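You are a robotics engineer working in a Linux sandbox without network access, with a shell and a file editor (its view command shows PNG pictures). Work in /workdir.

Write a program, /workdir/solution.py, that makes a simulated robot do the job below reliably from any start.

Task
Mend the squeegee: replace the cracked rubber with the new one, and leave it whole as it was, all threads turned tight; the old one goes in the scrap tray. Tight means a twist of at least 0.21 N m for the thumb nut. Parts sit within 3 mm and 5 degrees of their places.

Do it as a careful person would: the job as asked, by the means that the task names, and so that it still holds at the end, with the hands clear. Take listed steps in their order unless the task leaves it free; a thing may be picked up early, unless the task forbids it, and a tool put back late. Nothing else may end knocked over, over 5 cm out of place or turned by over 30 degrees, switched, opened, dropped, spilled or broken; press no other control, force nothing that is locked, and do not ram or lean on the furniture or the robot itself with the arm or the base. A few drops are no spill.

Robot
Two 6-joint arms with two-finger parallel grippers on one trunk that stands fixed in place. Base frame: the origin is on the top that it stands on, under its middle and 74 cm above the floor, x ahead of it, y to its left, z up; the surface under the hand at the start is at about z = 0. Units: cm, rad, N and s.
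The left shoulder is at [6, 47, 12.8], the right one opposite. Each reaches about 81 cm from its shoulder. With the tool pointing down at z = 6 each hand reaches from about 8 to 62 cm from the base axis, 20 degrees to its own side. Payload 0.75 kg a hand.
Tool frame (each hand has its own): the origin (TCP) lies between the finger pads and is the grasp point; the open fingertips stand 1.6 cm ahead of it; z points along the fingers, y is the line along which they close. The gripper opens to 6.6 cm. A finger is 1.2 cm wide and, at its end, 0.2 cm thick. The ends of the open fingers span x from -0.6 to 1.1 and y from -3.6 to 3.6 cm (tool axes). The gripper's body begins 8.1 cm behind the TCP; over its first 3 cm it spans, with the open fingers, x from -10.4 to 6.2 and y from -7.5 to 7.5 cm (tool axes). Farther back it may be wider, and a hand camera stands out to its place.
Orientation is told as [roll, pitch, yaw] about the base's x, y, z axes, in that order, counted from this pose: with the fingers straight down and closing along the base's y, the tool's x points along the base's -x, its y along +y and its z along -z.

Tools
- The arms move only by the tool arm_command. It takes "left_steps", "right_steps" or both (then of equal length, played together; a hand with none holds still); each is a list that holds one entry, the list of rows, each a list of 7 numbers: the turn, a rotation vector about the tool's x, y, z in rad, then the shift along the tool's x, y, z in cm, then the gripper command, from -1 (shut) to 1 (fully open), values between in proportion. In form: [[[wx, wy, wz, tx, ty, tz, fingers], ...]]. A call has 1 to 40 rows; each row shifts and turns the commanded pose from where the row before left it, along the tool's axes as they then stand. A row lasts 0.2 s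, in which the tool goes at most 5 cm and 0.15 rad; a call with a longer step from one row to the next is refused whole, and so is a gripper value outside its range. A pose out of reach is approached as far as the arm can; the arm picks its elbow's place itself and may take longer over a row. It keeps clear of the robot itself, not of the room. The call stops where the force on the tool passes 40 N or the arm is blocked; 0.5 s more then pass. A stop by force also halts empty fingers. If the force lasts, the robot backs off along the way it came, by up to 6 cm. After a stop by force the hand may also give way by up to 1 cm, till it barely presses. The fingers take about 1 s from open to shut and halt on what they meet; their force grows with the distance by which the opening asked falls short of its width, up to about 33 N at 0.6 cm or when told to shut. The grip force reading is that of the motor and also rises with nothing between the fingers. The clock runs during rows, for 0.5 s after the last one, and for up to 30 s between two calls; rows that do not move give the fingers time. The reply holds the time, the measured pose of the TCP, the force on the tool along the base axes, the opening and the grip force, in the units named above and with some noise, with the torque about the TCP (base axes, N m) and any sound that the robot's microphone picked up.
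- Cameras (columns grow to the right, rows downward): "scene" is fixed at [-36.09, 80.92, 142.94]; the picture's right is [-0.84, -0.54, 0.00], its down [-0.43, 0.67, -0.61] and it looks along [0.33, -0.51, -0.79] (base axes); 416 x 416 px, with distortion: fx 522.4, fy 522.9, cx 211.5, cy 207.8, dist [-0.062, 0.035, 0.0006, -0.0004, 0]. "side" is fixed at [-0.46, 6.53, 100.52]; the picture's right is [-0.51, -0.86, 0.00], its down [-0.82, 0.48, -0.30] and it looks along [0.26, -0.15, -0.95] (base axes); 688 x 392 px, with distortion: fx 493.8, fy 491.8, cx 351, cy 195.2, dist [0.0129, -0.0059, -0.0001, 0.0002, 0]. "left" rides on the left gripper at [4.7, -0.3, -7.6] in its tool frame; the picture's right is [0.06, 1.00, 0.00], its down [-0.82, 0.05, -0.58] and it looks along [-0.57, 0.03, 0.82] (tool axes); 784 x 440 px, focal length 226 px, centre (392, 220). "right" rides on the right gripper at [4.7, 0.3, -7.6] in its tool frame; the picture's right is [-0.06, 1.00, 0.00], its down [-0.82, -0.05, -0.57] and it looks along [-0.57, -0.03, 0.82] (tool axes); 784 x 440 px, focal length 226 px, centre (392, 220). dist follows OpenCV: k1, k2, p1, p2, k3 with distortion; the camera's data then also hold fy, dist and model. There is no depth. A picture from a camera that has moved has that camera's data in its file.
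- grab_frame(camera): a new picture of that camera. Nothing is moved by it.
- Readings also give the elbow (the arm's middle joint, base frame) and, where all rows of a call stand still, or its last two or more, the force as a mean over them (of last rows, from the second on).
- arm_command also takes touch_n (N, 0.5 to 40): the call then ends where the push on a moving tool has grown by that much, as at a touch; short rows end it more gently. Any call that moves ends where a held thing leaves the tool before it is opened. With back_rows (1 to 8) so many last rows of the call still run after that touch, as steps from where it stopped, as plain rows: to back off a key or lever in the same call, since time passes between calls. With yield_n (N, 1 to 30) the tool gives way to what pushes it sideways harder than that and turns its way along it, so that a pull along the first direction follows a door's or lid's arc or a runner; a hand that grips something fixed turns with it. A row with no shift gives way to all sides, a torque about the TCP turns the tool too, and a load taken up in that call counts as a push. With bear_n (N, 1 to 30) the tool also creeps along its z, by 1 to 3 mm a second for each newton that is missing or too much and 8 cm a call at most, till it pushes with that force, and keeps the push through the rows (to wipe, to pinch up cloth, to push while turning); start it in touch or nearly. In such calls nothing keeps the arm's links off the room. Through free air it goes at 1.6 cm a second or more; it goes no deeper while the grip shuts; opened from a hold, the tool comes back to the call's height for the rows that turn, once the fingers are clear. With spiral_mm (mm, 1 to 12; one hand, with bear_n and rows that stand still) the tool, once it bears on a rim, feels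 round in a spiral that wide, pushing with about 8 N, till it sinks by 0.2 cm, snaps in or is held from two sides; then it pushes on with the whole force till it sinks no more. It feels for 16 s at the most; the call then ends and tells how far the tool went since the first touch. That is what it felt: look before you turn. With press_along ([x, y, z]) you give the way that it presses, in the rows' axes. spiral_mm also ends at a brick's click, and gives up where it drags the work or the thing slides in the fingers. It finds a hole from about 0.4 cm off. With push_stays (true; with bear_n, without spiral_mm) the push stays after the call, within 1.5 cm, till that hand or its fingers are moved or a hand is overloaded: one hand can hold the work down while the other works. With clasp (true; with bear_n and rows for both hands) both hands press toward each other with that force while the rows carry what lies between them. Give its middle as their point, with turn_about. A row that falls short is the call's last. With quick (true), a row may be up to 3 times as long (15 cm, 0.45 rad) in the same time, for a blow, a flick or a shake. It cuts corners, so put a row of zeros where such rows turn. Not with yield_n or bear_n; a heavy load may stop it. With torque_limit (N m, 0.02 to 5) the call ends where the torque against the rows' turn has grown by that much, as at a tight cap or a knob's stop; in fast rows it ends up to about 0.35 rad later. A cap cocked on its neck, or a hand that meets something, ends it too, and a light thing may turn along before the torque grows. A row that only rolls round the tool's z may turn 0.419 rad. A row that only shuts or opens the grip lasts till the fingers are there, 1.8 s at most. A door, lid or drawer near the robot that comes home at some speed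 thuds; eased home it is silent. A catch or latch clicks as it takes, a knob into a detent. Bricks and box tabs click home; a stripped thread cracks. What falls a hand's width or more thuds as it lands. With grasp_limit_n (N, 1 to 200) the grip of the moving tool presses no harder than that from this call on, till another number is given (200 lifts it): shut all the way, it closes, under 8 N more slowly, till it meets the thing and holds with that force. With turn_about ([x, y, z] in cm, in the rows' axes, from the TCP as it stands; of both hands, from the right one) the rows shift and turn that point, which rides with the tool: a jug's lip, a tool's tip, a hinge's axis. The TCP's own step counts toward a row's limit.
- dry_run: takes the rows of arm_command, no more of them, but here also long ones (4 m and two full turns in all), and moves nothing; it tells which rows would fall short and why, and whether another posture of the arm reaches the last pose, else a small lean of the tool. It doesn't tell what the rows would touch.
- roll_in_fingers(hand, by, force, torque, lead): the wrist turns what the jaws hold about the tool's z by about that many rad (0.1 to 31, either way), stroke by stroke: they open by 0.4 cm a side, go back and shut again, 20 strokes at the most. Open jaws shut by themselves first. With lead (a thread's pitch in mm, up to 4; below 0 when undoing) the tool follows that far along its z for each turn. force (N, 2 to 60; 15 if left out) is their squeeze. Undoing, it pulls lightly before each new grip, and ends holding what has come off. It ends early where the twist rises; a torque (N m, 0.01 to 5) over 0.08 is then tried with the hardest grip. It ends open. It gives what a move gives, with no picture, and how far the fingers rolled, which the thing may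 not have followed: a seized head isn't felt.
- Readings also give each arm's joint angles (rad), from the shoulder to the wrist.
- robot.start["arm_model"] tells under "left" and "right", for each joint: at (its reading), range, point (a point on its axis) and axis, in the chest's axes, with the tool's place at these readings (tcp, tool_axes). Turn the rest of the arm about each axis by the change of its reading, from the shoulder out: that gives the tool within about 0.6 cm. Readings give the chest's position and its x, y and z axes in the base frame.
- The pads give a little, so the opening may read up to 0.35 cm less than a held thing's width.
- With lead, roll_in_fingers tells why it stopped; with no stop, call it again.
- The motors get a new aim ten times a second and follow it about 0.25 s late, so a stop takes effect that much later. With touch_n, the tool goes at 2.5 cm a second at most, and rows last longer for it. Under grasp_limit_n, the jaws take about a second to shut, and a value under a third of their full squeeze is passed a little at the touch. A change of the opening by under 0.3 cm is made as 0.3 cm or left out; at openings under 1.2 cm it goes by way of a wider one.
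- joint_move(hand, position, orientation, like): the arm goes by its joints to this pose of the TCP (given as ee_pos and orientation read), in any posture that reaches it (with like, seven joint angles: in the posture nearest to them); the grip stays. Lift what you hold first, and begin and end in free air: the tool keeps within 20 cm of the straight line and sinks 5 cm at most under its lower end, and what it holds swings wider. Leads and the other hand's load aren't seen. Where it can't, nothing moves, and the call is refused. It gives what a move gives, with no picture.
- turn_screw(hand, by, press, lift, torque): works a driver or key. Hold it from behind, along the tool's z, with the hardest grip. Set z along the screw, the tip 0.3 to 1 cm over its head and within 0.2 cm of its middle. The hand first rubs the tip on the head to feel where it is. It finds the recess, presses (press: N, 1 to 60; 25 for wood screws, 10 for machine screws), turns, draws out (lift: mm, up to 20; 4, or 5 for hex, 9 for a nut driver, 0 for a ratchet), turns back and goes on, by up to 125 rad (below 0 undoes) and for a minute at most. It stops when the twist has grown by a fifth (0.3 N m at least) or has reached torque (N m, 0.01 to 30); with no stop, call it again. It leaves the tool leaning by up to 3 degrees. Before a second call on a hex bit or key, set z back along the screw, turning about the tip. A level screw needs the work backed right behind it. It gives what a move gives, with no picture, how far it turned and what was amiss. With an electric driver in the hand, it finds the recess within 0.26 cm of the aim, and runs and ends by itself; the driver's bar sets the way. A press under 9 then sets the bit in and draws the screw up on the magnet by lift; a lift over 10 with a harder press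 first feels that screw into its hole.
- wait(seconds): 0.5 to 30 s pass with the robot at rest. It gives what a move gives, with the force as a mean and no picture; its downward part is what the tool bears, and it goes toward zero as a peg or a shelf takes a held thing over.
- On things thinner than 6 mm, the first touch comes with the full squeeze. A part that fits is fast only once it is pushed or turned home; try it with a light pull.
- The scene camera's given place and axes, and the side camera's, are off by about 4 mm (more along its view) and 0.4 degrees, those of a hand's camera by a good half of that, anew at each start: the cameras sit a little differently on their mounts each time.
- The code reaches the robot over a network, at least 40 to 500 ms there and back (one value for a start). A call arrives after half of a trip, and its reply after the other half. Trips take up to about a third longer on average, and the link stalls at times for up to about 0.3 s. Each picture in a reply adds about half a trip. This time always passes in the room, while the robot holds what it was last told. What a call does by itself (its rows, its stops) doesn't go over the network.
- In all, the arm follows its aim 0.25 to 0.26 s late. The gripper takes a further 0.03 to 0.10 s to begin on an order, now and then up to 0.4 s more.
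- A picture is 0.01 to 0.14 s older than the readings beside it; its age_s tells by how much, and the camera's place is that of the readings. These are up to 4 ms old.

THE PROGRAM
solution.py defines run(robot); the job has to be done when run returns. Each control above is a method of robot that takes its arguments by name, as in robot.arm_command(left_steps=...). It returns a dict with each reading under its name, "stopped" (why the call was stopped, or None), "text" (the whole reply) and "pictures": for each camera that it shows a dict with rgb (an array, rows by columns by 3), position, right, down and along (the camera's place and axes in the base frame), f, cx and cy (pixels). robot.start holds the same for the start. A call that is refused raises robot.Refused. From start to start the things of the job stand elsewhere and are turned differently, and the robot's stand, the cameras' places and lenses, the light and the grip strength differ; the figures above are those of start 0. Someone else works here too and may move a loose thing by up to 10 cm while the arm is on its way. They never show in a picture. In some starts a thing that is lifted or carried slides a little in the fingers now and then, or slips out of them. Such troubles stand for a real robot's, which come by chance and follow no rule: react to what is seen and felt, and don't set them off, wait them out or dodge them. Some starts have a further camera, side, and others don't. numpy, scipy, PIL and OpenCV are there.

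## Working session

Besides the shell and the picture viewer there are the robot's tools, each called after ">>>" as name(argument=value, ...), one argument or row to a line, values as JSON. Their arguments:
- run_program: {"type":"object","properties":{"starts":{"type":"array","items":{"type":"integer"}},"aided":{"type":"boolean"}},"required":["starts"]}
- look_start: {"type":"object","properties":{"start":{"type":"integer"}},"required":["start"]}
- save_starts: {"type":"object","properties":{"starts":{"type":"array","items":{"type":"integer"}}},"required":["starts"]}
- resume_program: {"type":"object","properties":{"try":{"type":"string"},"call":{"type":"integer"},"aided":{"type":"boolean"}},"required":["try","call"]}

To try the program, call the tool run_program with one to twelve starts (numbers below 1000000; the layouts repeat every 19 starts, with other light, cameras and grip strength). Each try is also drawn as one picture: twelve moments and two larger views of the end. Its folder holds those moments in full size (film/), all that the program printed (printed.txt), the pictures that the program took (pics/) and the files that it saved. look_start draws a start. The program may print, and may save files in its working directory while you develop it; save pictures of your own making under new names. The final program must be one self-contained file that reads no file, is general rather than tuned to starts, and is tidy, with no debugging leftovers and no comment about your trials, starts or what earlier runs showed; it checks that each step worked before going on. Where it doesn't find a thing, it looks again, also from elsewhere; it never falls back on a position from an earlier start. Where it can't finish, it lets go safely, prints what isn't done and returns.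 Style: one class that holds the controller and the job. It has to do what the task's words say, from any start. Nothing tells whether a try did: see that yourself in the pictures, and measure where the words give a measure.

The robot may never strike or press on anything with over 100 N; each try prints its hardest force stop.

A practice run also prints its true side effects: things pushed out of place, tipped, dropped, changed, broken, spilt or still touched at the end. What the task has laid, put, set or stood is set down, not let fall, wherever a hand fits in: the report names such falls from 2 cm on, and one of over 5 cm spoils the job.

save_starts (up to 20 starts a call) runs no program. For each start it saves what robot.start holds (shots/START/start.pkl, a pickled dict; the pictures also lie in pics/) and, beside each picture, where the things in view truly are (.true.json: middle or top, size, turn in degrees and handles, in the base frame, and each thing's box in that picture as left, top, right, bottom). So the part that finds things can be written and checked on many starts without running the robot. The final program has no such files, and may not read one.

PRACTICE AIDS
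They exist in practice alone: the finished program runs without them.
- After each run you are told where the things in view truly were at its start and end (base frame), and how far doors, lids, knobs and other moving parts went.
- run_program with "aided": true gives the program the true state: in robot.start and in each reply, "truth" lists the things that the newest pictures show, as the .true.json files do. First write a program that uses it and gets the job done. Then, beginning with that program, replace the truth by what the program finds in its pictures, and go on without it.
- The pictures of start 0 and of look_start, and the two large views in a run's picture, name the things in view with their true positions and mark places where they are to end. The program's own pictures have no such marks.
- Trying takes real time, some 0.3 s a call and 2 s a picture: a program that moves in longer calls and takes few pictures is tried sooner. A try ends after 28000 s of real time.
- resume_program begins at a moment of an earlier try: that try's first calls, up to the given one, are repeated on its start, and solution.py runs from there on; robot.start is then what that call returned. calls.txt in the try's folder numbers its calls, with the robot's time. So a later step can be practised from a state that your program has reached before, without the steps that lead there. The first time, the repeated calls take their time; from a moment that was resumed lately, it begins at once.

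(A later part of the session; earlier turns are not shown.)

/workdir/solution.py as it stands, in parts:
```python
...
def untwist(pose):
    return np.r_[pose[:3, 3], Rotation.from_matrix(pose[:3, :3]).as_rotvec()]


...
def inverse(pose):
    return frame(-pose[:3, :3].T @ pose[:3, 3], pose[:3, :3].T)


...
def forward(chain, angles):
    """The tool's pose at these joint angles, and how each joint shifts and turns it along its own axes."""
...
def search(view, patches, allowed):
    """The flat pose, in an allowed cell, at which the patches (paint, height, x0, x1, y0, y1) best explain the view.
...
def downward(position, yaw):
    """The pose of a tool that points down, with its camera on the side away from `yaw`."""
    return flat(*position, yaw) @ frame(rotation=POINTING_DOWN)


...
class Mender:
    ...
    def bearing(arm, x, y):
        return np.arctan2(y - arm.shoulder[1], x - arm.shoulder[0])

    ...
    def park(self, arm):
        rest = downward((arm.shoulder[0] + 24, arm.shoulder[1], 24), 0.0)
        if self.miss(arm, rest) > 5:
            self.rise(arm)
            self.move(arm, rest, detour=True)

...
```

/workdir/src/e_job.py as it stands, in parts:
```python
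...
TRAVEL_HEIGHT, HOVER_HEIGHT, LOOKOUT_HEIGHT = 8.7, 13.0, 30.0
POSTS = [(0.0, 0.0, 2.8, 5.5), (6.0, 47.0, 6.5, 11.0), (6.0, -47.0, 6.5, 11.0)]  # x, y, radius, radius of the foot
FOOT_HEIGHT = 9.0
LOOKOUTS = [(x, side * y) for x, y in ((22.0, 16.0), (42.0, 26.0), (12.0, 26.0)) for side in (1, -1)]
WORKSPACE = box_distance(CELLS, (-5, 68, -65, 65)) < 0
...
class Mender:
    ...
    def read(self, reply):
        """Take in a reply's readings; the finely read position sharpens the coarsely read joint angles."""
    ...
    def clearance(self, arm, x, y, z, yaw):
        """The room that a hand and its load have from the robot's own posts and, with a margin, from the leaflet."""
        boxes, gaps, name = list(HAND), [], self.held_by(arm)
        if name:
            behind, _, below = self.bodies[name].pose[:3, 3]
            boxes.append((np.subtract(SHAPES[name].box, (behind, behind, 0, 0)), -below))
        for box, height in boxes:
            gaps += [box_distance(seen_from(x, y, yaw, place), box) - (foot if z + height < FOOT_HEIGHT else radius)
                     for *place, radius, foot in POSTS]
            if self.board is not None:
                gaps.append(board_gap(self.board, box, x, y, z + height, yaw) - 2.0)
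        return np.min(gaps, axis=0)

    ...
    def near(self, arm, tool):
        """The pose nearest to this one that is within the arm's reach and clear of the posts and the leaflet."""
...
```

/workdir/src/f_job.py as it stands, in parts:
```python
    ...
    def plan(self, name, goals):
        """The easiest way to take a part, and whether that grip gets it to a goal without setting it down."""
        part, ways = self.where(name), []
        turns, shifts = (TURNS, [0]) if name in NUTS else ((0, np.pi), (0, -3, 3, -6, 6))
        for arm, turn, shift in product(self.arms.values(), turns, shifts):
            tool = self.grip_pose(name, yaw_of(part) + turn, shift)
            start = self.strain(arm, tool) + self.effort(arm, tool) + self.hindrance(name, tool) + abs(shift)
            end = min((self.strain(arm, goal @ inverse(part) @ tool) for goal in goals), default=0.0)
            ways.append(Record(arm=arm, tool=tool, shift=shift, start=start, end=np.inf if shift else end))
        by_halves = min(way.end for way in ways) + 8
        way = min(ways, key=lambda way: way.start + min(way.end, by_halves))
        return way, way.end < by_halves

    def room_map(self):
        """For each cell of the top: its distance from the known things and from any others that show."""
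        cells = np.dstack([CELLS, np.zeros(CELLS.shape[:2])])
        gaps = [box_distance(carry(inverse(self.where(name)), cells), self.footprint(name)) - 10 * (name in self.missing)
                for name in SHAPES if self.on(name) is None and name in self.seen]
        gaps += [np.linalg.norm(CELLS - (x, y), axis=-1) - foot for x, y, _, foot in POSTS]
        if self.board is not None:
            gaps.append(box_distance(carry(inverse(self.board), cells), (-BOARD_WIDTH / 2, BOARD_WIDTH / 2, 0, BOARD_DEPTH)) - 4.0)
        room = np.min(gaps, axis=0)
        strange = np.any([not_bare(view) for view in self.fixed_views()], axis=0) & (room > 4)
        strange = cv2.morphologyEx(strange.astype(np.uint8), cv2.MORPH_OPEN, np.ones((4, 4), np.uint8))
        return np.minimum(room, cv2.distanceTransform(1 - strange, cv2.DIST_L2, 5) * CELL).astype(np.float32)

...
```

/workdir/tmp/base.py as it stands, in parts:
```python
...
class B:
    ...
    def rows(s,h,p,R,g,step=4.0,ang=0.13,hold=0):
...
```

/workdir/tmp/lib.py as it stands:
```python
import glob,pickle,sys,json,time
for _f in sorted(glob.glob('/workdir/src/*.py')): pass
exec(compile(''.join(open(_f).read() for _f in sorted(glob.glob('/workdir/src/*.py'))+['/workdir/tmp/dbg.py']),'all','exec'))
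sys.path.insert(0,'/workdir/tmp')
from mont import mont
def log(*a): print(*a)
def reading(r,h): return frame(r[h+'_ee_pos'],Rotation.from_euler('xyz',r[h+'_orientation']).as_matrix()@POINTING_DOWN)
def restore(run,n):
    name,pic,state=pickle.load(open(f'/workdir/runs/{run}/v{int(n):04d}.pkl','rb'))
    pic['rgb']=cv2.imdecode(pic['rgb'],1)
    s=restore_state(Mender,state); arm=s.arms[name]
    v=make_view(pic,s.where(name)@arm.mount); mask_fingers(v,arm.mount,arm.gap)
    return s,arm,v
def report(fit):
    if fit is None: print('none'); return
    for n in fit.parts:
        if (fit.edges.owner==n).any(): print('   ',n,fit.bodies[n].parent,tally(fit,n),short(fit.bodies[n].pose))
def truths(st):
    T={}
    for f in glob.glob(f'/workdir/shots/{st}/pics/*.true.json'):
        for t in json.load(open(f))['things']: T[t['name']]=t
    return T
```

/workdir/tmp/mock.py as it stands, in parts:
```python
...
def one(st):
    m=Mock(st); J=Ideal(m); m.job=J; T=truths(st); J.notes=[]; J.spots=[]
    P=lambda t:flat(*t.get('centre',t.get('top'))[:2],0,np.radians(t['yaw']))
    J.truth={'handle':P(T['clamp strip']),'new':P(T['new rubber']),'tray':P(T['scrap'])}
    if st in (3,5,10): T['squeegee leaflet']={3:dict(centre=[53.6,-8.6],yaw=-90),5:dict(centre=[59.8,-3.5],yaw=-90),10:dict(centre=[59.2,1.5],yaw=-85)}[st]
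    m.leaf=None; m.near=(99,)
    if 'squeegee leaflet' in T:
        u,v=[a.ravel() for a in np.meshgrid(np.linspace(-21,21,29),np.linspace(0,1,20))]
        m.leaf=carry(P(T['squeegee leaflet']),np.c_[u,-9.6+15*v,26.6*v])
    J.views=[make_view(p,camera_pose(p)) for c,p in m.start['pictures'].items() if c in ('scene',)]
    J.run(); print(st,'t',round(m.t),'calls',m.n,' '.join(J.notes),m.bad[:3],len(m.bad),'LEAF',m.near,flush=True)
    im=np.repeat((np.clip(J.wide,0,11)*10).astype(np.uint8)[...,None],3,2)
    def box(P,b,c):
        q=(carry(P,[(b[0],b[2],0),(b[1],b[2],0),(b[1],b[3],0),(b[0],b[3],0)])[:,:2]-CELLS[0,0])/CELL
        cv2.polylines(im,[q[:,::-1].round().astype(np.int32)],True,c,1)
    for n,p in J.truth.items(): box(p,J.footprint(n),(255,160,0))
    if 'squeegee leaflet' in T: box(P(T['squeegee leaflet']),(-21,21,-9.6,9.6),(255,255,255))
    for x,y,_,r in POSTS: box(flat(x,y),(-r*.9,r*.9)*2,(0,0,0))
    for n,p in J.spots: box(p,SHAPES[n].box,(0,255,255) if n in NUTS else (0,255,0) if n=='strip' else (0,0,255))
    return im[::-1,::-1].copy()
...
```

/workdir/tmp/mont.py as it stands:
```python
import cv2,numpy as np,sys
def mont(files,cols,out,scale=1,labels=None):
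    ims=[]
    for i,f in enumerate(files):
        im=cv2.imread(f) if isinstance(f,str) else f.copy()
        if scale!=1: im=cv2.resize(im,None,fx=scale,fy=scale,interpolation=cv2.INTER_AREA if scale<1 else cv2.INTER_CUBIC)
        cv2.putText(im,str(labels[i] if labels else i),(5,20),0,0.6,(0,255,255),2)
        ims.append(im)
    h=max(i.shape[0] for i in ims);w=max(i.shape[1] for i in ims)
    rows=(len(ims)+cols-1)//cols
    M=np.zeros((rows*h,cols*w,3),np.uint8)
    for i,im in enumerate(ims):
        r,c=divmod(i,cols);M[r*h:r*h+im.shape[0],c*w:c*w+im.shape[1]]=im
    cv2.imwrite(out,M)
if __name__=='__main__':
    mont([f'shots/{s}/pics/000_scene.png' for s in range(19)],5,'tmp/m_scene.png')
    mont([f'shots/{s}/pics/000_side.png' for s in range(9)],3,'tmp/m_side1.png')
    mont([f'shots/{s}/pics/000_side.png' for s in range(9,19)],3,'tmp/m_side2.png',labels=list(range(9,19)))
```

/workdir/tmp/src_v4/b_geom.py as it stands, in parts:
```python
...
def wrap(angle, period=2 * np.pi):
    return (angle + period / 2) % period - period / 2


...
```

```bash
cd /workdir && cat > tmp/probe1.py <<'EOF'

import re, pickle
def run(robot):
    m=Mender(robot); out=[]
    for a in m.arms.values(): m.park(a)
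    def dry(arm,poses,g):
        P=[forward(arm.chain,arm.aim)[0]]+poses; rows=[]
        for a,b in zip(P,P[1:]):
            w=untwist(inverse(a)@b); rows.append([*map(float,w[3:]),*map(float,w[:3]),g])
        try: r=robot.dry_run(**{arm.name+'_steps':[rows]})
        except robot.Refused as e: return None,str(e),0
        t=r.get(arm.name+' hand would fall short')
        g=t and re.search(r'\(row (\d+): ([^;]*); short by (\S+)',t)
        return (int(g.group(1)),g.group(2),float(g.group(3))) if g else (None,t,0)
    for name,bs in (('right',(-0.7,0.0)),('left',(0.3,))):
     arm=m.arms[name]
     for b in bs:
      for z in (1.9,3.0,4.8,7.0,8.7,13):
        for rel in np.radians(np.arange(-150,151,30)):
            u=np.array([np.cos(b),np.sin(b)]); rs=np.r_[20,20,np.arange(16,2.4,-0.5)]
            bb=m.bearing(arm,*(11*u))
            poses=[downward((*(20*u),z+3),bb+rel/2)]+[downward((*(r*u),z),bb+rel) for r in rs[1:]]
            k,why,sh=dry(arm,poses,1.0)
            if k: out.append((0,name,*((rs[k-1]+sh)*u),z,bb+rel,b,why,sh))
    arm=m.arms['right']; c=arm.shoulder[:2]
    for b in (0.0,0.35,0.7,0.95,1.3):
      for z in (1.9,3.0,4.8,5.6,7.0,8.7):
        for rel in np.radians(np.arange(-150,151,30)):
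            u=np.array([np.cos(b),np.sin(b)]); rs=np.r_[25,25,np.arange(21,7.4,-0.5)]
            poses=[downward((*(c+25*u),z+3),b+rel/2)]+[downward((*(c+r*u),z),b+rel) for r in rs[1:]]
            k,why,sh=dry(arm,poses,1.0)
            if k: out.append((2,'right',*(c+(rs[k-1]+sh)*u),z,b+rel,b,why,sh))
    pickle.dump(out,open('map.pkl','wb'))
EOF
cat src/*.py tmp/probe1.py > solution.py
```

```text
(no output)
```

>>> run_program(
  starts=[7],
  aided=true,
)

```text
start 7: the program ran to its end; ended at 219 s after 530 calls; force stops 0; side effects: none; picture: runs/024_start7/film.png
truly, at the start (base frame, cm): squeegee handle middle [14.8, -4.0, 2.2], turned -101.0 degrees; new rubber middle [16.3, -24.1, 0.5], turned -29.0 degrees; clamp strip middle [11.7, -3.4, 2.2], turned -101.0 degrees; thumb nut middle [12.6, 1.5, 3.3], turned -101.0 degrees; thumb nut middle [10.7, -8.3, 3.3], turned -101.0 degrees; cracked rubber middle [10.3, -3.1, 1.4], turned -101.0 degrees; scrap top [22.1, 22.0, 0.4], turned -76.0 degrees; squeegee leaflet middle [49.3, -7.2, 13.3], turned -89.0 degrees; scrap tray middle [22.1, 22.0, 1.3], turned -76.0 degrees
truly, at the end (base frame, cm): squeegee handle middle [14.8, -4.0, 2.2], turned -101.0 degrees; new rubber middle [16.3, -24.1, 0.5], turned -29.0 degrees; clamp strip middle [11.7, -3.4, 2.2], turned -101.0 degrees; thumb nut middle [12.6, 1.5, 3.3], turned -101.0 degrees; thumb nut middle [10.7, -8.3, 3.3], turned -101.0 degrees; cracked rubber middle [10.3, -3.1, 1.4], turned -101.0 degrees; scrap top [22.1, 22.0, 0.4], turned -76.0 degrees; scrap tray middle [22.1, 22.0, 1.3], turned -76.0 degrees
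```

```bash
cd /workdir && cat > tmp/keep.py <<'EOF'
exec(open('/workdir/tmp/lib.py').read())
import collections
D=pickle.load(open('/workdir/runs/021_start7/map.pkl','rb'))
class R: start=pickle.load(open('/workdir/shots/7/start.pkl','rb'))
J=Mender(R)
g=collections.defaultdict(list)
for p,name,x,y,z,yaw,b,why,sh in D:
    c=POSTS[p][:2]; r=np.hypot(x-c[0],y-c[1])
    g[p,name,b,z].append((round(np.degrees(wrap(yaw-b))),r,J.clearance(J.arms[name],x,y,z,yaw),why))
for k,v in g.items():
    print(k,' '.join((f'{a}:' if k[3]==1.9 else '')+(f'{r:.1f}' if len(sys.argv)<2 else f'{c:+.1f}')+('' if 'body' in w else '*') for a,r,c,w in v))
EOF
python tmp/keep.py
```

```text
Traceback (most recent call last):
  File "/workdir/tmp/keep.py", line 3, in <module>
    D=pickle.load(open('/workdir/runs/021_start7/map.pkl','rb'))
                  ~~~~^^^^^^^^^^^^^^^^^^^^^^^^^^^^^^^^^^^^^^^^^
FileNotFoundError: [Errno 2] No such file or directory: '/workdir/runs/021_start7/map.pkl'
```

```bash
cd /workdir && ls runs | tail -6; sed -i 's/021_start7/024_start7/' tmp/keep.py; python tmp/keep.py
```

```text
017_start36
017_start37
018_start31
019_start31
020_start25
024_start7
(0, 'right', -0.7, 1.9) -23:7.4 7:8.5 37:8.1 67:10.4 97:10.3 127:10.0 157:7.6 -173:12.0 -143:8.1 -113:10.4 -83:10.2
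(0, 'right', -0.7, 3.0) 7.2 7.3 7.8 9.8 9.8 9.3 6.9 11.7 7.6 9.8 9.8
(0, 'right', -0.7, 4.8) 6.9 6.9 7.3 9.1 9.0 8.6 6.3 11.2 7.4 9.1 9.0
(0, 'right', -0.7, 7.0) 4.6 6.3 5.4 8.0 7.9 7.4 4.6 10.5 7.5 8.0 7.8
(0, 'right', -0.7, 8.7) 4.3 5.8 5.1 7.1 7.3 6.8 3.8 10.1 7.5 6.9 7.3
(0, 'right', -0.7, 13) 3.6 3.9 4.2 5.1 6.1 5.9 3.3 9.0 7.4 4.6 6.3
(0, 'right', 0.0, 1.9) -66:10.3 -36:8.1 -6:7.8 24:7.5 54:9.7 84:10.2 114:10.3 144:8.1 174:11.7 -156:9.2 -126:9.7
(0, 'right', 0.0, 3.0) 9.8 7.8 7.2 7.0 9.2 9.6 9.6 7.6 11.3 8.7 9.1
(0, 'right', 0.0, 4.8) 9.1 7.3 6.6 6.7 8.4 8.9 9.0 6.8 10.8 8.0 8.4
(0, 'right', 0.0, 7.0) 7.9 5.3 5.9 5.0 7.2 7.9 7.9 5.2 10.1 7.4 7.1
(0, 'right', 0.0, 8.7) 7.1 4.9 5.4 4.4 6.5 7.1 6.9 4.4 9.6 7.0 6.2
(0, 'right', 0.0, 13) 5.4 4.0 2.9 4.7 5.6 5.3 8.2 5.4 4.5
(0, 'left', 0.3, 1.9) 109:10.4 139:9.0 169:11.7 -161:10.5 -131:9.5 -101:10.3 -71:10.4 -41:8.9 -11:8.1 19:7.7 49:9.5
(0, 'left', 0.3, 3.0) 9.8 8.4 11.4 10.1 8.9 9.8 9.9 8.5 7.3 6.6 9.0
(0, 'left', 0.3, 4.8) 9.0 7.4 10.8 9.4 7.9 8.9 9.0 7.9 6.5 6.0 8.3
(0, 'left', 0.3, 7.0) 8.0 6.1 10.2 8.5 6.8 8.0 8.0 6.2 5.9 4.2 6.8
(0, 'left', 0.3, 8.7) 7.0 5.2 9.6 7.7 5.7 7.2 7.2 5.8 5.3 3.4 6.2
(0, 'left', 0.3, 13) 5.4 3.0 8.3 5.1 4.7 5.7 5.4 3.9 4.9
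(2, 'right', 0.0, 1.9) -150:15.6 -120:16.7 -90:16.8 -60:17.0 -30:15.9 0:13.4 30:15.8 60:16.7 90:16.8 120:16.9 150:15.9
(2, 'right', 0.0, 3.0) 15.5 16.6 16.6 17.0 15.9 13.3 15.7 16.6 16.7 16.9 15.8
(2, 'right', 0.0, 4.8) 14.8 16.0 16.3 16.3 14.9 12.4 14.7 16.0 16.3 16.5 15.1
(2, 'right', 0.0, 5.6) 14.4 15.6 15.9 16.0 14.7 12.3 14.5 15.7 16.0 16.0 14.7
(2, 'right', 0.0, 7.0) 13.7 14.8 15.3 15.3 14.2 12.0 14.0 14.9 15.3 15.2 13.9
(2, 'right', 0.0, 8.7) 12.7 13.8 14.3 14.4 13.5 11.8 13.2 14.0 14.4 14.3 13.1
(2, 'right', 0.35, 1.9) -150:16.1 -120:17.7 -90:17.3 -60:17.4 -30:15.0 0:13.5 30:16.2 60:17.7 90:17.2 120:17.4 150:15.0
(2, 'right', 0.35, 3.0) 16.0 17.6 17.2 17.4 15.1 13.5 16.2 17.6 17.1 17.2 14.9
(2, 'right', 0.35, 4.8) 15.2 17.0 16.8 16.3 14.0 12.6 15.2 16.9 16.8 16.5 14.2
(2, 'right', 0.35, 5.6) 14.8 16.5 16.5 16.1 13.7 12.5 14.9 16.6 16.4 16.0 13.7
(2, 'right', 0.35, 7.0) 14.1 15.7 15.8 15.4 13.2 12.3 14.4 15.9 15.7 15.1 13.0
(2, 'right', 0.35, 8.7) 13.2 14.6 15.0 14.5 12.6 12.0 13.9 15.0 15.0 14.1 12.0
(2, 'right', 0.7, 1.9) -150:15.6 -120:17.9 -90:17.5 -60:17.9 -30:15.8 0:13.1 30:15.7 60:18.0 90:17.5 120:17.9 150:15.7
(2, 'right', 0.7, 3.0) 15.4 17.8 17.3 17.9 15.8 13.0 15.7 18.0 17.3 17.8 15.6
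(2, 'right', 0.7, 4.8) 14.7 17.1 17.0 17.0 14.7 12.3 14.6 17.1 16.9 17.1 14.8
(2, 'right', 0.7, 5.6) 14.4 16.7 16.6 16.7 14.5 12.1 14.4 16.6 16.5 16.7 14.5
(2, 'right', 0.7, 7.0) 13.7 15.8 16.1 16.0 14.2 11.9 14.1 16.0 16.0 15.8 13.9
(2, 'right', 0.7, 8.7) 13.0 14.7 15.3 15.2 13.6 11.7 13.6 15.1 15.3 14.8 13.1
(2, 'right', 0.95, 1.9) -150:14.9 -120:17.6 -90:17.4 -60:17.8 -30:16.2 0:13.5 30:15.0 60:17.7 90:17.4 120:17.8 150:16.1
(2, 'right', 0.95, 3.0) 14.7 17.5 17.2 17.8 16.2 13.5 14.9 17.6 17.2 17.7 15.9
(2, 'right', 0.95, 4.8) 13.9 16.7 16.9 17.0 15.1 12.6 13.7 16.7 16.9 17.0 15.2
(2, 'right', 0.95, 5.6) 13.5 16.3 16.5 16.6 14.9 12.5 13.6 16.2 16.5 16.5 14.8
(2, 'right', 0.95, 7.0) 13.0 15.4 15.8 15.9 14.5 12.2 13.3 15.5 15.9 15.7 14.1
(2, 'right', 0.95, 8.7) 12.3 14.3 15.1 15.1 13.8 11.9 12.9 14.7 15.1 14.8 13.3
(2, 'right', 1.3, 1.9) -150:15.7 -120:16.5 -90:16.7 -60:16.9 -30:15.9 0:13.3 30:15.7 60:16.5 90:16.7 120:16.9 150:15.8
(2, 'right', 1.3, 3.0) 15.7 16.5 16.6 16.9 15.9 13.2 15.7 16.5 16.6 16.8 15.7
(2, 'right', 1.3, 4.8) 15.2 16.1 16.2 16.3 14.9 12.4 14.9 16.0 16.2 16.3 15.0
(2, 'right', 1.3, 5.6) 14.8 15.7 15.8 15.9 14.6 12.2 14.6 15.8 15.9 15.8 14.5
(2, 'right', 1.3, 7.0) 14.0 14.9 15.1 15.2 14.0 12.0 14.1 15.0 15.2 15.0 13.8
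(2, 'right', 1.3, 8.7) 13.0 14.1 14.2 14.2 13.4 11.6 13.5 14.1 14.4 14.1 12.9
```

```bash
cd /workdir && cat > tmp/sub.py <<'EOF'
def sub(path, *pairs):
    s=open(path).read()
    for a,b in pairs:
        assert s.count(a)==1,(path,s.count(a),a)
        s=s.replace(a,b)
    open(path,'w').write(s)
EOF
python - <<'EOF'
exec(open('tmp/sub.py').read())
sub('src/e_job.py',
("""POSTS = [(0.0, 0.0, 2.8, 5.5), (6.0, 47.0, 6.5, 11.0), (6.0, -47.0, 6.5, 11.0)]  # x, y, radius, radius of the foot
FOOT_HEIGHT = 9.0
""","""POSTS, TAPER = [(0.0, 0.0, 5.5), (6.0, 47.0, 13.0), (6.0, -47.0, 13.0)], 0.35  # the robot's own, as cones: x, y, radius
"""),
("""box) - (foot if z + height < FOOT_HEIGHT else radius)
                     for *place, radius, foot in POSTS]""","""box) - radius + TAPER * (z + height) for *place, radius in POSTS]"""))
sub('src/f_job.py',
("axis=-1) - foot for x, y, _, foot in POSTS]","axis=-1) - radius for x, y, radius in POSTS]"),
("end=np.inf if shift else end))","end=end + abs(shift) * bool(goals)))"))
sub('tmp/mock.py',("for x,y,_,r in POSTS","for x,y,r in POSTS"),("m.bad[:3],len(m.bad),'LEAF',m.near,","min(m.bad,default=''),len(m.bad),'LEAF',float(m.near[0]),*m.near[1:3],"),("' '.join(J.notes)","' '.join(J.notes[:-2]).replace('[-2.9,2.9]','')"))
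EOF
python tmp/keep.py c | cut -c1-120 | awk 'NR%2==1'; time OMP_NUM_THREADS=1 timeout 570 python tmp/mock.py 2>&1 | grep -v "is mended" | sort -n | sed 's/np.float64//g' | cut -c1-260
```

```text
(0, 'right', -0.7, 1.9) -23:-1.4 7:+0.2 37:-1.7 67:-0.6 97:-0.4 127:-1.5 157:-5.4 -173:-0.5 -143:-4.7 -113:-0.6 -83:-0.5
(0, 'right', -0.7, 4.8) -0.8 -0.3 -1.3 -0.9 -0.7 -1.6 -5.6 -0.3 -4.1 -0.9 -0.7
(0, 'right', -0.7, 8.7) -1.9 -0.1 -1.7 -0.9 -1.0 -1.7 -5.6 +0.0 -2.6 -1.0 -1.0
(0, 'right', 0.0, 1.9) -66:-0.7 -36:-1.7 -6:-0.4 24:-1.3 54:-1.7 84:-0.5 114:-0.7 144:-4.7 174:-0.8 -156:-4.0 -126:-1.7
(0, 'right', 0.0, 4.8) -0.8 -1.3 -0.6 -1.1 -1.7 -0.8 -0.9 -4.5 -0.6 -4.1 -1.7
(0, 'right', 0.0, 8.7) -0.8 -1.9 -0.5 -1.8 -1.9 -1.2 -0.9 -4.5 -0.5 -3.6 -2.1
(0, 'left', 0.3, 1.9) 109:-0.7 139:-3.6 169:-0.9 -161:-2.5 -131:-2.4 -101:-0.6 -71:-0.7 -41:-1.5 -11:-0.3 19:-0.9 49:-1.
(0, 'left', 0.3, 4.8) -1.1 -3.6 -0.8 -2.5 -2.6 -0.9 -1.1 -1.3 -0.8 -1.5 -1.7
(0, 'left', 0.3, 8.7) -1.5 -3.7 -0.6 -2.7 -2.8 -1.2 -1.4 -1.5 -0.6 -2.6 -1.7
(2, 'right', 0.0, 1.9) -150:-6.4 -120:-2.5 -90:-1.4 -60:-1.9 -30:-1.9 0:-2.3 30:-2.0 60:-2.2 90:-1.4 120:-2.4 150:-6.1
(2, 'right', 0.0, 4.8) -6.1 -2.1 -0.9 -1.6 -1.8 -2.3 -1.9 -1.9 -0.9 -1.7 -5.8
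(2, 'right', 0.0, 7.0) -6.2 -2.4 -1.1 -1.8 -1.6 -1.9 -1.8 -2.2 -1.1 -2.0 -6.1
(2, 'right', 0.35, 1.9) -150:-5.9 -120:-1.7 -90:-0.9 -60:-1.5 -30:-2.7 0:-2.2 30:-1.6 60:-1.2 90:-1.0 120:-1.9 150:-6.9
(2, 'right', 0.35, 4.8) -5.7 -1.3 -0.4 -1.6 -2.6 -2.1 -1.5 -1.0 -0.4 -1.7 -6.6
(2, 'right', 0.35, 7.0) -5.9 -1.6 -0.6 -1.7 -2.5 -1.6 -1.4 -1.2 -0.7 -2.1 -6.8
(2, 'right', 0.7, 1.9) -150:-6.4 -120:-1.5 -90:-0.7 -60:-1.0 -30:-2.0 0:-2.6 30:-2.1 60:-0.9 90:-0.7 120:-1.5 150:-6.3
(2, 'right', 0.7, 4.8) -6.2 -1.2 -0.2 -0.9 -1.9 -2.4 -2.0 -0.8 -0.3 -1.2 -6.1
(2, 'right', 0.7, 7.0) -6.2 -1.5 -0.3 -1.1 -1.6 -2.0 -1.7 -1.1 -0.4 -1.5 -6.1
(2, 'right', 0.95, 1.9) -150:-7.0 -120:-1.7 -90:-0.8 -60:-1.1 -30:-1.6 0:-2.2 30:-2.7 60:-1.2 90:-0.8 120:-1.6 150:-5.9
(2, 'right', 0.95, 4.8) -6.8 -1.5 -0.3 -0.9 -1.6 -2.1 -2.8 -1.2 -0.3 -1.3 -5.7
(2, 'right', 0.95, 7.0) -6.9 -1.9 -0.6 -1.2 -1.3 -1.7 -2.4 -1.6 -0.5 -1.6 -5.9
(2, 'right', 1.3, 1.9) -150:-6.3 -120:-2.7 -90:-1.5 -60:-2.0 -30:-1.9 0:-2.4 30:-2.1 60:-2.4 90:-1.5 120:-2.4 150:-6.2
(2, 'right', 1.3, 4.8) -5.7 -2.0 -1.0 -1.6 -1.8 -2.3 -1.8 -1.9 -1.0 -1.9 -5.9
(2, 'right', 1.3, 7.0) -6.0 -2.3 -1.3 -1.9 -1.8 -1.9 -1.7 -2.1 -1.2 -2.2 -6.2
0 t 850 calls 392 nut0:r nut1:r strip:r old:l new:r strip:r nut0:r nut0:r nut1:r nut1:r  0 LEAF 6.1 left [32.0, 22.0, 1.0]
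Trouble: the second thumb nut doesn't come off.
Trouble: the second thumb nut doesn't get tight.
1 t 868 calls 396 nut0:l nut1:r strip:r old:l new:r strip:r nut0:l nut0:l nut1:r nut1:r  0 LEAF 9.2 right [37.0, -7.0, 3.0]
2 t 875 calls 409 nut0:r nut1:r strip:r old:r* old:l new:r strip:r nut0:r nut0:r nut1:r(8) nut1:r  0 LEAF 4.5 right [41.0, -2.0, 3.0]
3 t 895 calls 409 nut0:r nut1:r strip:r old:r* old:l new:r strip:r nut0:r nut0:r nut1:r nut1:r  0 LEAF 4.0 right [31.0, -6.0, 3.0]
4 t 900 calls 401 nut0:l nut1:r strip:l old:l new:r strip:l nut0:l nut0:l nut1:r nut1:r  0 LEAF 4.9 right [35.0, -2.0, 3.0]
5 t 887 calls 423 nut0:r nut1:r[-2.1,2.1] strip:r old:r new:r strip:r nut0:r nut0:r nut1:r nut1:r[-2.1,2.1]  0 LEAF 10.6 right [32.0, -24.0, 3.0]
6 t 844 calls 392 nut0:r nut1:r strip:r old:l new:r strip:r nut0:r nut0:r nut1:r nut1:r  0 LEAF 7.6 right [28.0, -16.0, -0.0]
7 t 997 calls 496 nut0:r[-1.1,2.9] nut1:r[-0.2,2.9] strip:r old:l(14) new:r(14) strip:r nut0:r nut0:r[-1.1,2.9] nut1:r nut1:r[-1.6,2.9] ('post', (-0.5), [13.0, 1.0]) 3 LEAF 6.7 right [25.0, -12.0, 1.0]
8 t 835 calls 392 nut0:r nut1:r strip:r old:l new:l strip:r nut0:r nut0:r nut1:r nut1:r  0 LEAF 2.7 left [42.0, 5.0, 1.0]
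9 t 843 calls 392 nut0:r nut1:r strip:r old:l3(7) new:r strip:r nut0:r nut0:r nut1:r nut1:r  0 LEAF 7.2 right [40.0, -5.0, 3.0]
10 t 1369 calls 800 nut0:r nut1:r[-0.5,0.6] nut1:r[-0.5,0.6] strip:r old:r* old:l new:r strip:r nut0:r nut0:r nut1:r nut1:r[-0.5,0.6] nut1:r[-0.5,0.6] ('post', (-1.5), [15.0, -28.0]) 25 LEAF 6.6 right [50.0, -36.0, 9.0]
11 t 837 calls 392 nut0:l nut1:l strip:l old:l new:r strip:l nut0:l nut0:l nut1:l nut1:l  0 LEAF 3.4 left [34.0, 22.0, 10.0]
12 t 896 calls 420 nut0:r nut1:r strip:r old:r* old:l new:r*-6(17) new:r strip:r nut0:r nut0:r nut1:r nut1:r  0 LEAF 5.0 right [40.0, -31.0, 3.0]
13 t 835 calls 392 nut0:r nut1:r strip:r old:r3(6) new:r strip:r nut0:r nut0:r nut1:r nut1:r  0 LEAF 4.5 right [38.0, -6.0, 3.0]
14 t 842 calls 392 nut0:l nut1:l strip:l old:l(5) new:r strip:l nut0:l nut0:l nut1:l nut1:l  0 LEAF 8.7 left [36.0, 21.0, 22.0]
15 t 867 calls 407 nut0:l nut1:l strip:l old:l new:r* new:l strip:l nut0:l nut0:l nut1:l nut1:l ('joint', [0.98, 0.83, 0.28, 0.0, 2.04, 0.98]) 1 LEAF 4.6 left [34.0, 22.0, -0.0]
16 t 894 calls 400 nut0:l nut1:r strip:r old:l new:r strip:r nut0:l nut0:l nut1:r nut1:r  0 LEAF 1.3 right [51.0, -15.0, 9.0]
17 t 837 calls 392 nut0:r nut1:r strip:r old:l new:r strip:r nut0:r nut0:r nut1:r nut1:r  0 LEAF 2.8 right [26.0, -20.0, -0.0]
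18 t 865 calls 405 nut0:r nut1:r strip:r old:r* old:l new:r(5) strip:r nut0:r nut0:r nut1:r nut1:r  0 LEAF 2.8 right [34.0, -35.0, 13.0]
real	1m8.506s
user	2m11.603s
sys	0m0.352s
```

```bash
cd /workdir; ls; ls runs | tail -3; wc -l src/*.py; cat tmp/mk.sh; cat src/a_head.py src/b_geom.py src/c_shapes.py
```

```text
pics
runs
shots
solution.py
src
start0
tmp
019_start31
020_start25
024_start7
   12 src/a_head.py
   79 src/b_geom.py
  121 src/c_shapes.py
  351 src/d_vision.py
  526 src/e_job.py
  423 src/f_job.py
 1512 total
#!/bin/bash
# mk.sh            -> clean solution ; mk.sh d [rundir call] -> with logging (and resume state)
cd /workdir
if [ "$1" = d ]; then
  cat src/*.py tmp/dbg.py > solution.py
  if [ -n "$2" ]; then printf "RESUME=('/workdir/runs/%s/s%04d.pkl',%d)\n" $2 $3 $3 >> solution.py; else echo "RESUME=None" >> solution.py; fi
else cat src/*.py > solution.py; fi
python -c "import ast;ast.parse(open('solution.py').read())"
"""Mend the squeegee: swap its cracked rubber for the new one and turn the thumb nuts tight.

Lengths are in cm, angles in rad. Poses are 4x4 matrices. A part's frame lies in the middle of its
underside with x along its length; the handle's lies under the middle between its two studs.
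"""
from itertools import combinations, product
from types import SimpleNamespace as Record

import cv2
import numpy as np
from scipy.spatial.transform import Rotation


# ---------------------------------------------------------------- poses

def frame(position=(0.0, 0.0, 0.0), rotation=np.eye(3)):
    pose = np.eye(4)
    pose[:3, :3], pose[:3, 3] = rotation, position
    return pose


def twist(step):
    """The pose for a shift (first three numbers) and a rotation vector (last three)."""
    return frame(step[:3], Rotation.from_rotvec(step[3:]).as_matrix())


def untwist(pose):
    return np.r_[pose[:3, 3], Rotation.from_matrix(pose[:3, :3]).as_rotvec()]


def flat(x=0.0, y=0.0, z=0.0, yaw=0.0):
    return twist(np.array([x, y, z, 0.0, 0.0, yaw]))


def inverse(pose):
    return frame(-pose[:3, :3].T @ pose[:3, 3], pose[:3, :3].T)


def carry(pose, points):
    return np.asarray(points, float) @ pose[:3, :3].T + pose[:3, 3]


def yaw_of(pose):
    return np.arctan2(pose[1, 0], pose[0, 0])


def wrap(angle, period=2 * np.pi):
    return (angle + period / 2) % period - period / 2


def unit(vectors):
    return vectors / (np.linalg.norm(vectors, axis=-1, keepdims=True) + 1e-12)


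# ---------------------------------------------------------------- the arm's chain

JOINTS = [0, 1, 3, 4, 5, 6]
POINTING_DOWN = np.diag([-1.0, 1.0, -1.0])


def make_chain(model, chest):
    return Record(at=np.array(model["at"])[JOINTS], range=np.array(model["range"])[JOINTS],
                  points=carry(chest, model["point"])[JOINTS],
                  axes=unit(np.array(model["axis"])[JOINTS] @ chest[:3, :3].T),
                  tool=chest @ frame(model["tcp"], Rotation.from_matrix(np.array(model["tool_axes"]).T).as_matrix()))


def forward(chain, angles):
    """The tool's pose at these joint angles, and how each joint shifts and turns it along its own axes."""
    pose, points, axes = np.eye(4), [], []
    turns = Rotation.from_rotvec(chain.axes * (angles - chain.at)[:, None]).as_matrix()
    for point, axis, turn in zip(chain.points, chain.axes, turns):
        points.append(carry(pose, point))
        axes.append(pose[:3, :3] @ axis)
        pose = pose @ frame(point - turn @ point, turn)
    pose = pose @ chain.tool
    return pose, np.c_[np.cross(axes, pose[:3, 3] - points) @ pose[:3, :3], np.array(axes) @ pose[:3, :3]].T


def solve(chain, pose, angles):
    """Joint angles for a tool pose, starting from the given ones, and how far they fall short."""
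    weight = np.array([1, 1, 1, 20, 20, 20.0])
    for _ in range(30):
        reached, slope = forward(chain, angles)
        miss, slope = untwist(inverse(reached) @ pose) * weight, slope * weight[:, None]
        if np.linalg.norm(miss) < 1e-3:
            break
        step = np.linalg.solve(slope.T @ slope + 0.5 * np.eye(6), slope.T @ miss)
        angles = angles + step / max(1.0, abs(step).max() / 0.4)
    return angles, np.linalg.norm(miss)


# ---------------------------------------------------------------- shapes of the parts

LENGTH = 18.0
STUD_X, STUD_RADIUS, STUD_TOP = 5.0, 0.3, 4.32
PLATE_TOP, PLATE_FRONT, RIDGE_FRONT, RIDGE_BACK, RIDGE_TOP, RIDGE_ROUND = 0.9, -1.55, 3.5, 8.05, 2.4, 0.45
RUBBER_WIDTH, RUBBER_THICK, RUBBER_HOLE_Y = 5.5, 0.9, 1.39
STRIP_WIDTH, STRIP_THICK = 2.5, 0.8
NUT_RADIUS, NUT_HEIGHT = 1.385, 1.5
BAR_HOLE, NUT_HOLE = 0.475, 0.41
TRAY_LENGTH, TRAY_WIDTH, TRAY_HEIGHT, TRAY_FLOOR = 23.0, 12.0, 2.5, 0.4
BOARD_WIDTH, BOARD_DEPTH, BOARD_HEIGHT, BOARD_LEAN = 42.0, 19.3, 26.5, 15.0
UP = np.array([0.0, 0.0, 1.0])

# Paints as stretches (from, to, width) in the plane of log(R/G) and log(B/G).
PAINTS = {
    "grey": ((0.02, -0.03), (-0.05, 0.04), 0.07),
    "green": ((-0.38, -0.22), (-1.40, -0.62), 0.12),
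    "red": ((0.48, 0.00), (0.95, -0.25), 0.09),
    "brown": ((0.22, -0.17), (0.48, -0.45), 0.09),
    "brass": ((0.15, -0.62), (0.25, -1.30), 0.12),
    "blue": ((-0.16, 0.33), (-0.55, 0.68), 0.10),
}
PAINT_NAMES = list(PAINTS)


# An edge shows where it is an outline. Bright metal mirrors what is round it in its flanks, so of that
# only the lip of the top face counts, as of a hole.
OUTLINE, LIP, HOLE = range(3)


def rim(points, along, face, other, paint, radius=0.0, kind=OUTLINE):
    """Samples of an edge between two faces; a rounded edge lies `radius` outside them."""
    count = len(points)
    return dict(point=points, along=np.broadcast_to(along, (count, 3)), face=np.broadcast_to(face, (count, 3)),
                other=np.broadcast_to(other, (count, 3)), radius=np.full(count, radius),
                paint=np.full(count, PAINT_NAMES.index(paint)), kind=np.full(count, kind),
                lengthwise=np.full(count, np.array_equal(along, (1, 0, 0))))


def block(low, high, paint, radius=0.0, kind=OUTLINE):
    """A box with its edges."""
    low, high, axes = np.array(low, float), np.array(high, float), np.eye(3)
    ends, rims = (low + radius, high - radius), []
    for a, b, c in ((0, 2, 1), (1, 2, 0), (2, 0, 1))[:3 if kind == OUTLINE else 2]:
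        span = ends[1][a] - ends[0][a]
        steps = np.linspace(0.15, span - 0.15, max(2, int(span / 0.3)))
        for i in (0, 1):
            for j in (0, 1):
                corner = axes[a] * ends[0][a] + axes[b] * ends[i][b] + axes[c] * ends[j][c]
                rims.append(rim(corner + steps[:, None] * axes[a], axes[a],
                                axes[b] * (2 * i - 1), axes[c] * (2 * j - 1), paint, radius, kind))
    shave = radius * 0.3
    return Record(normals=np.r_[axes, -axes], offsets=np.r_[high, -low] - shave, paint=paint, rims=rims, hollow=False)


def circle(count):
    angles = np.arange(count) * 2 * np.pi / count
    return np.c_[np.cos(angles), np.sin(angles), np.zeros(count)]


def peg(x, y, radius, bottom, top, paint, count):
    """An upright metal cylinder with the lip of its top and its two flanks."""
    out, sides = circle(count), circle(12)
    axis = np.c_[np.full(6, x), np.full(6, y), np.linspace(bottom + 0.2, top - 0.15, 6)]
    rims = [rim(out * radius + (x, y, top), np.cross(UP, out), UP, out, paint, kind=LIP),
            rim(axis, UP, np.zeros(3), np.zeros(3), paint, radius),
            rim(axis, -UP, np.zeros(3), np.zeros(3), paint, radius)]
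    return Record(normals=np.r_[sides, [UP, -UP]], paint=paint, rims=rims, hollow=False,
                  offsets=np.r_[sides @ (x, y, 0.0) + radius, top, -bottom])


def shape(solids, holes, box, top):
    """Solids, the round holes (x, y, radius) in their top and their footprint, with all edge samples in one table."""
    out, paint = circle(20), solids[0].paint
    rims = [edge for solid in solids for edge in solid.rims]
    rims += [rim(out * radius + (x, y, top), np.cross(UP, out), UP, -out, paint, kind=HOLE) for x, y, radius in holes]
    return Record(solids=solids, box=box, width=box[3] - box[2], top=top, paint=paint,
                  edges={key: np.concatenate([edge[key] for edge in rims]) for key in rims[0]})


def bar(width, thick, hole_y, paint, kind=OUTLINE):
    return shape([block((-LENGTH / 2, -width / 2, 0), (LENGTH / 2, width / 2, thick), paint, kind=kind)],
                 [(x, hole_y, BAR_HOLE) for x in (-STUD_X, STUD_X)], (-LENGTH / 2, LENGTH / 2, -width / 2, width / 2), thick)


def rubber(paint, width=RUBBER_WIDTH):
    """A rubber, which a grip squashes to a lesser width."""
    return bar(width, RUBBER_THICK, RUBBER_HOLE_Y * width / RUBBER_WIDTH, paint)


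def tray():
    """A tub that narrows toward its floor, so that only its rim makes an outline."""
    x, y = TRAY_LENGTH / 2, TRAY_WIDTH / 2
    tub = block((-x, -y, 0), (x, y, TRAY_HEIGHT), "blue", 0.2)
    tub.rims, tub.hollow = block((-x, -y, TRAY_HEIGHT - 0.4), (x, y, TRAY_HEIGHT), "blue", 0.2).rims, True
    return shape([tub], [], (-x, x, -y, y), TRAY_HEIGHT - 0.5)


def board_rim(inset, count=9):
    """Points round the leaflet's leaning board, that far inside its edge; its frame lies under its front edge."""
    steps, ends = np.meshgrid(np.linspace(-1, 1, count), (-1.0, 1.0))
    slope = np.array([0.0, BOARD_LEAN, BOARD_HEIGHT]) / 2
    across, up = np.r_[steps, ends].reshape(-1, 1), np.r_[ends, steps].reshape(-1, 1)
    return across * (BOARD_WIDTH / 2 - inset, 0, 0) + slope + up * (slope - inset * unit(slope))


def make_shapes():
    nut = shape([peg(0, 0, NUT_RADIUS, 0, NUT_HEIGHT, "brass", 48)], [(0, 0, NUT_HOLE)], (-NUT_RADIUS, NUT_RADIUS) * 2, NUT_HEIGHT)
    plate = block((-LENGTH / 2, PLATE_FRONT, 0), (LENGTH / 2, RIDGE_BACK - 0.3, PLATE_TOP), "brown")
    ridge = block((-LENGTH / 2, RIDGE_FRONT, 0), (LENGTH / 2, RIDGE_BACK, RIDGE_TOP), "brown", RIDGE_ROUND)
    studs = [peg(x, 0, STUD_RADIUS, PLATE_TOP, STUD_TOP, "grey", 16) for x in (-STUD_X, STUD_X)]
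    return {
        "handle": shape([plate, ridge, *studs], [], (-LENGTH / 2, LENGTH / 2, PLATE_FRONT, RIDGE_BACK), RIDGE_TOP),
        "old": rubber("red"),
        "new": rubber("green"),
        "strip": bar(STRIP_WIDTH, STRIP_THICK, 0.0, "grey", LIP),
        "nut0": nut,
        "nut1": nut,
        "tray": tray(),
    }
```

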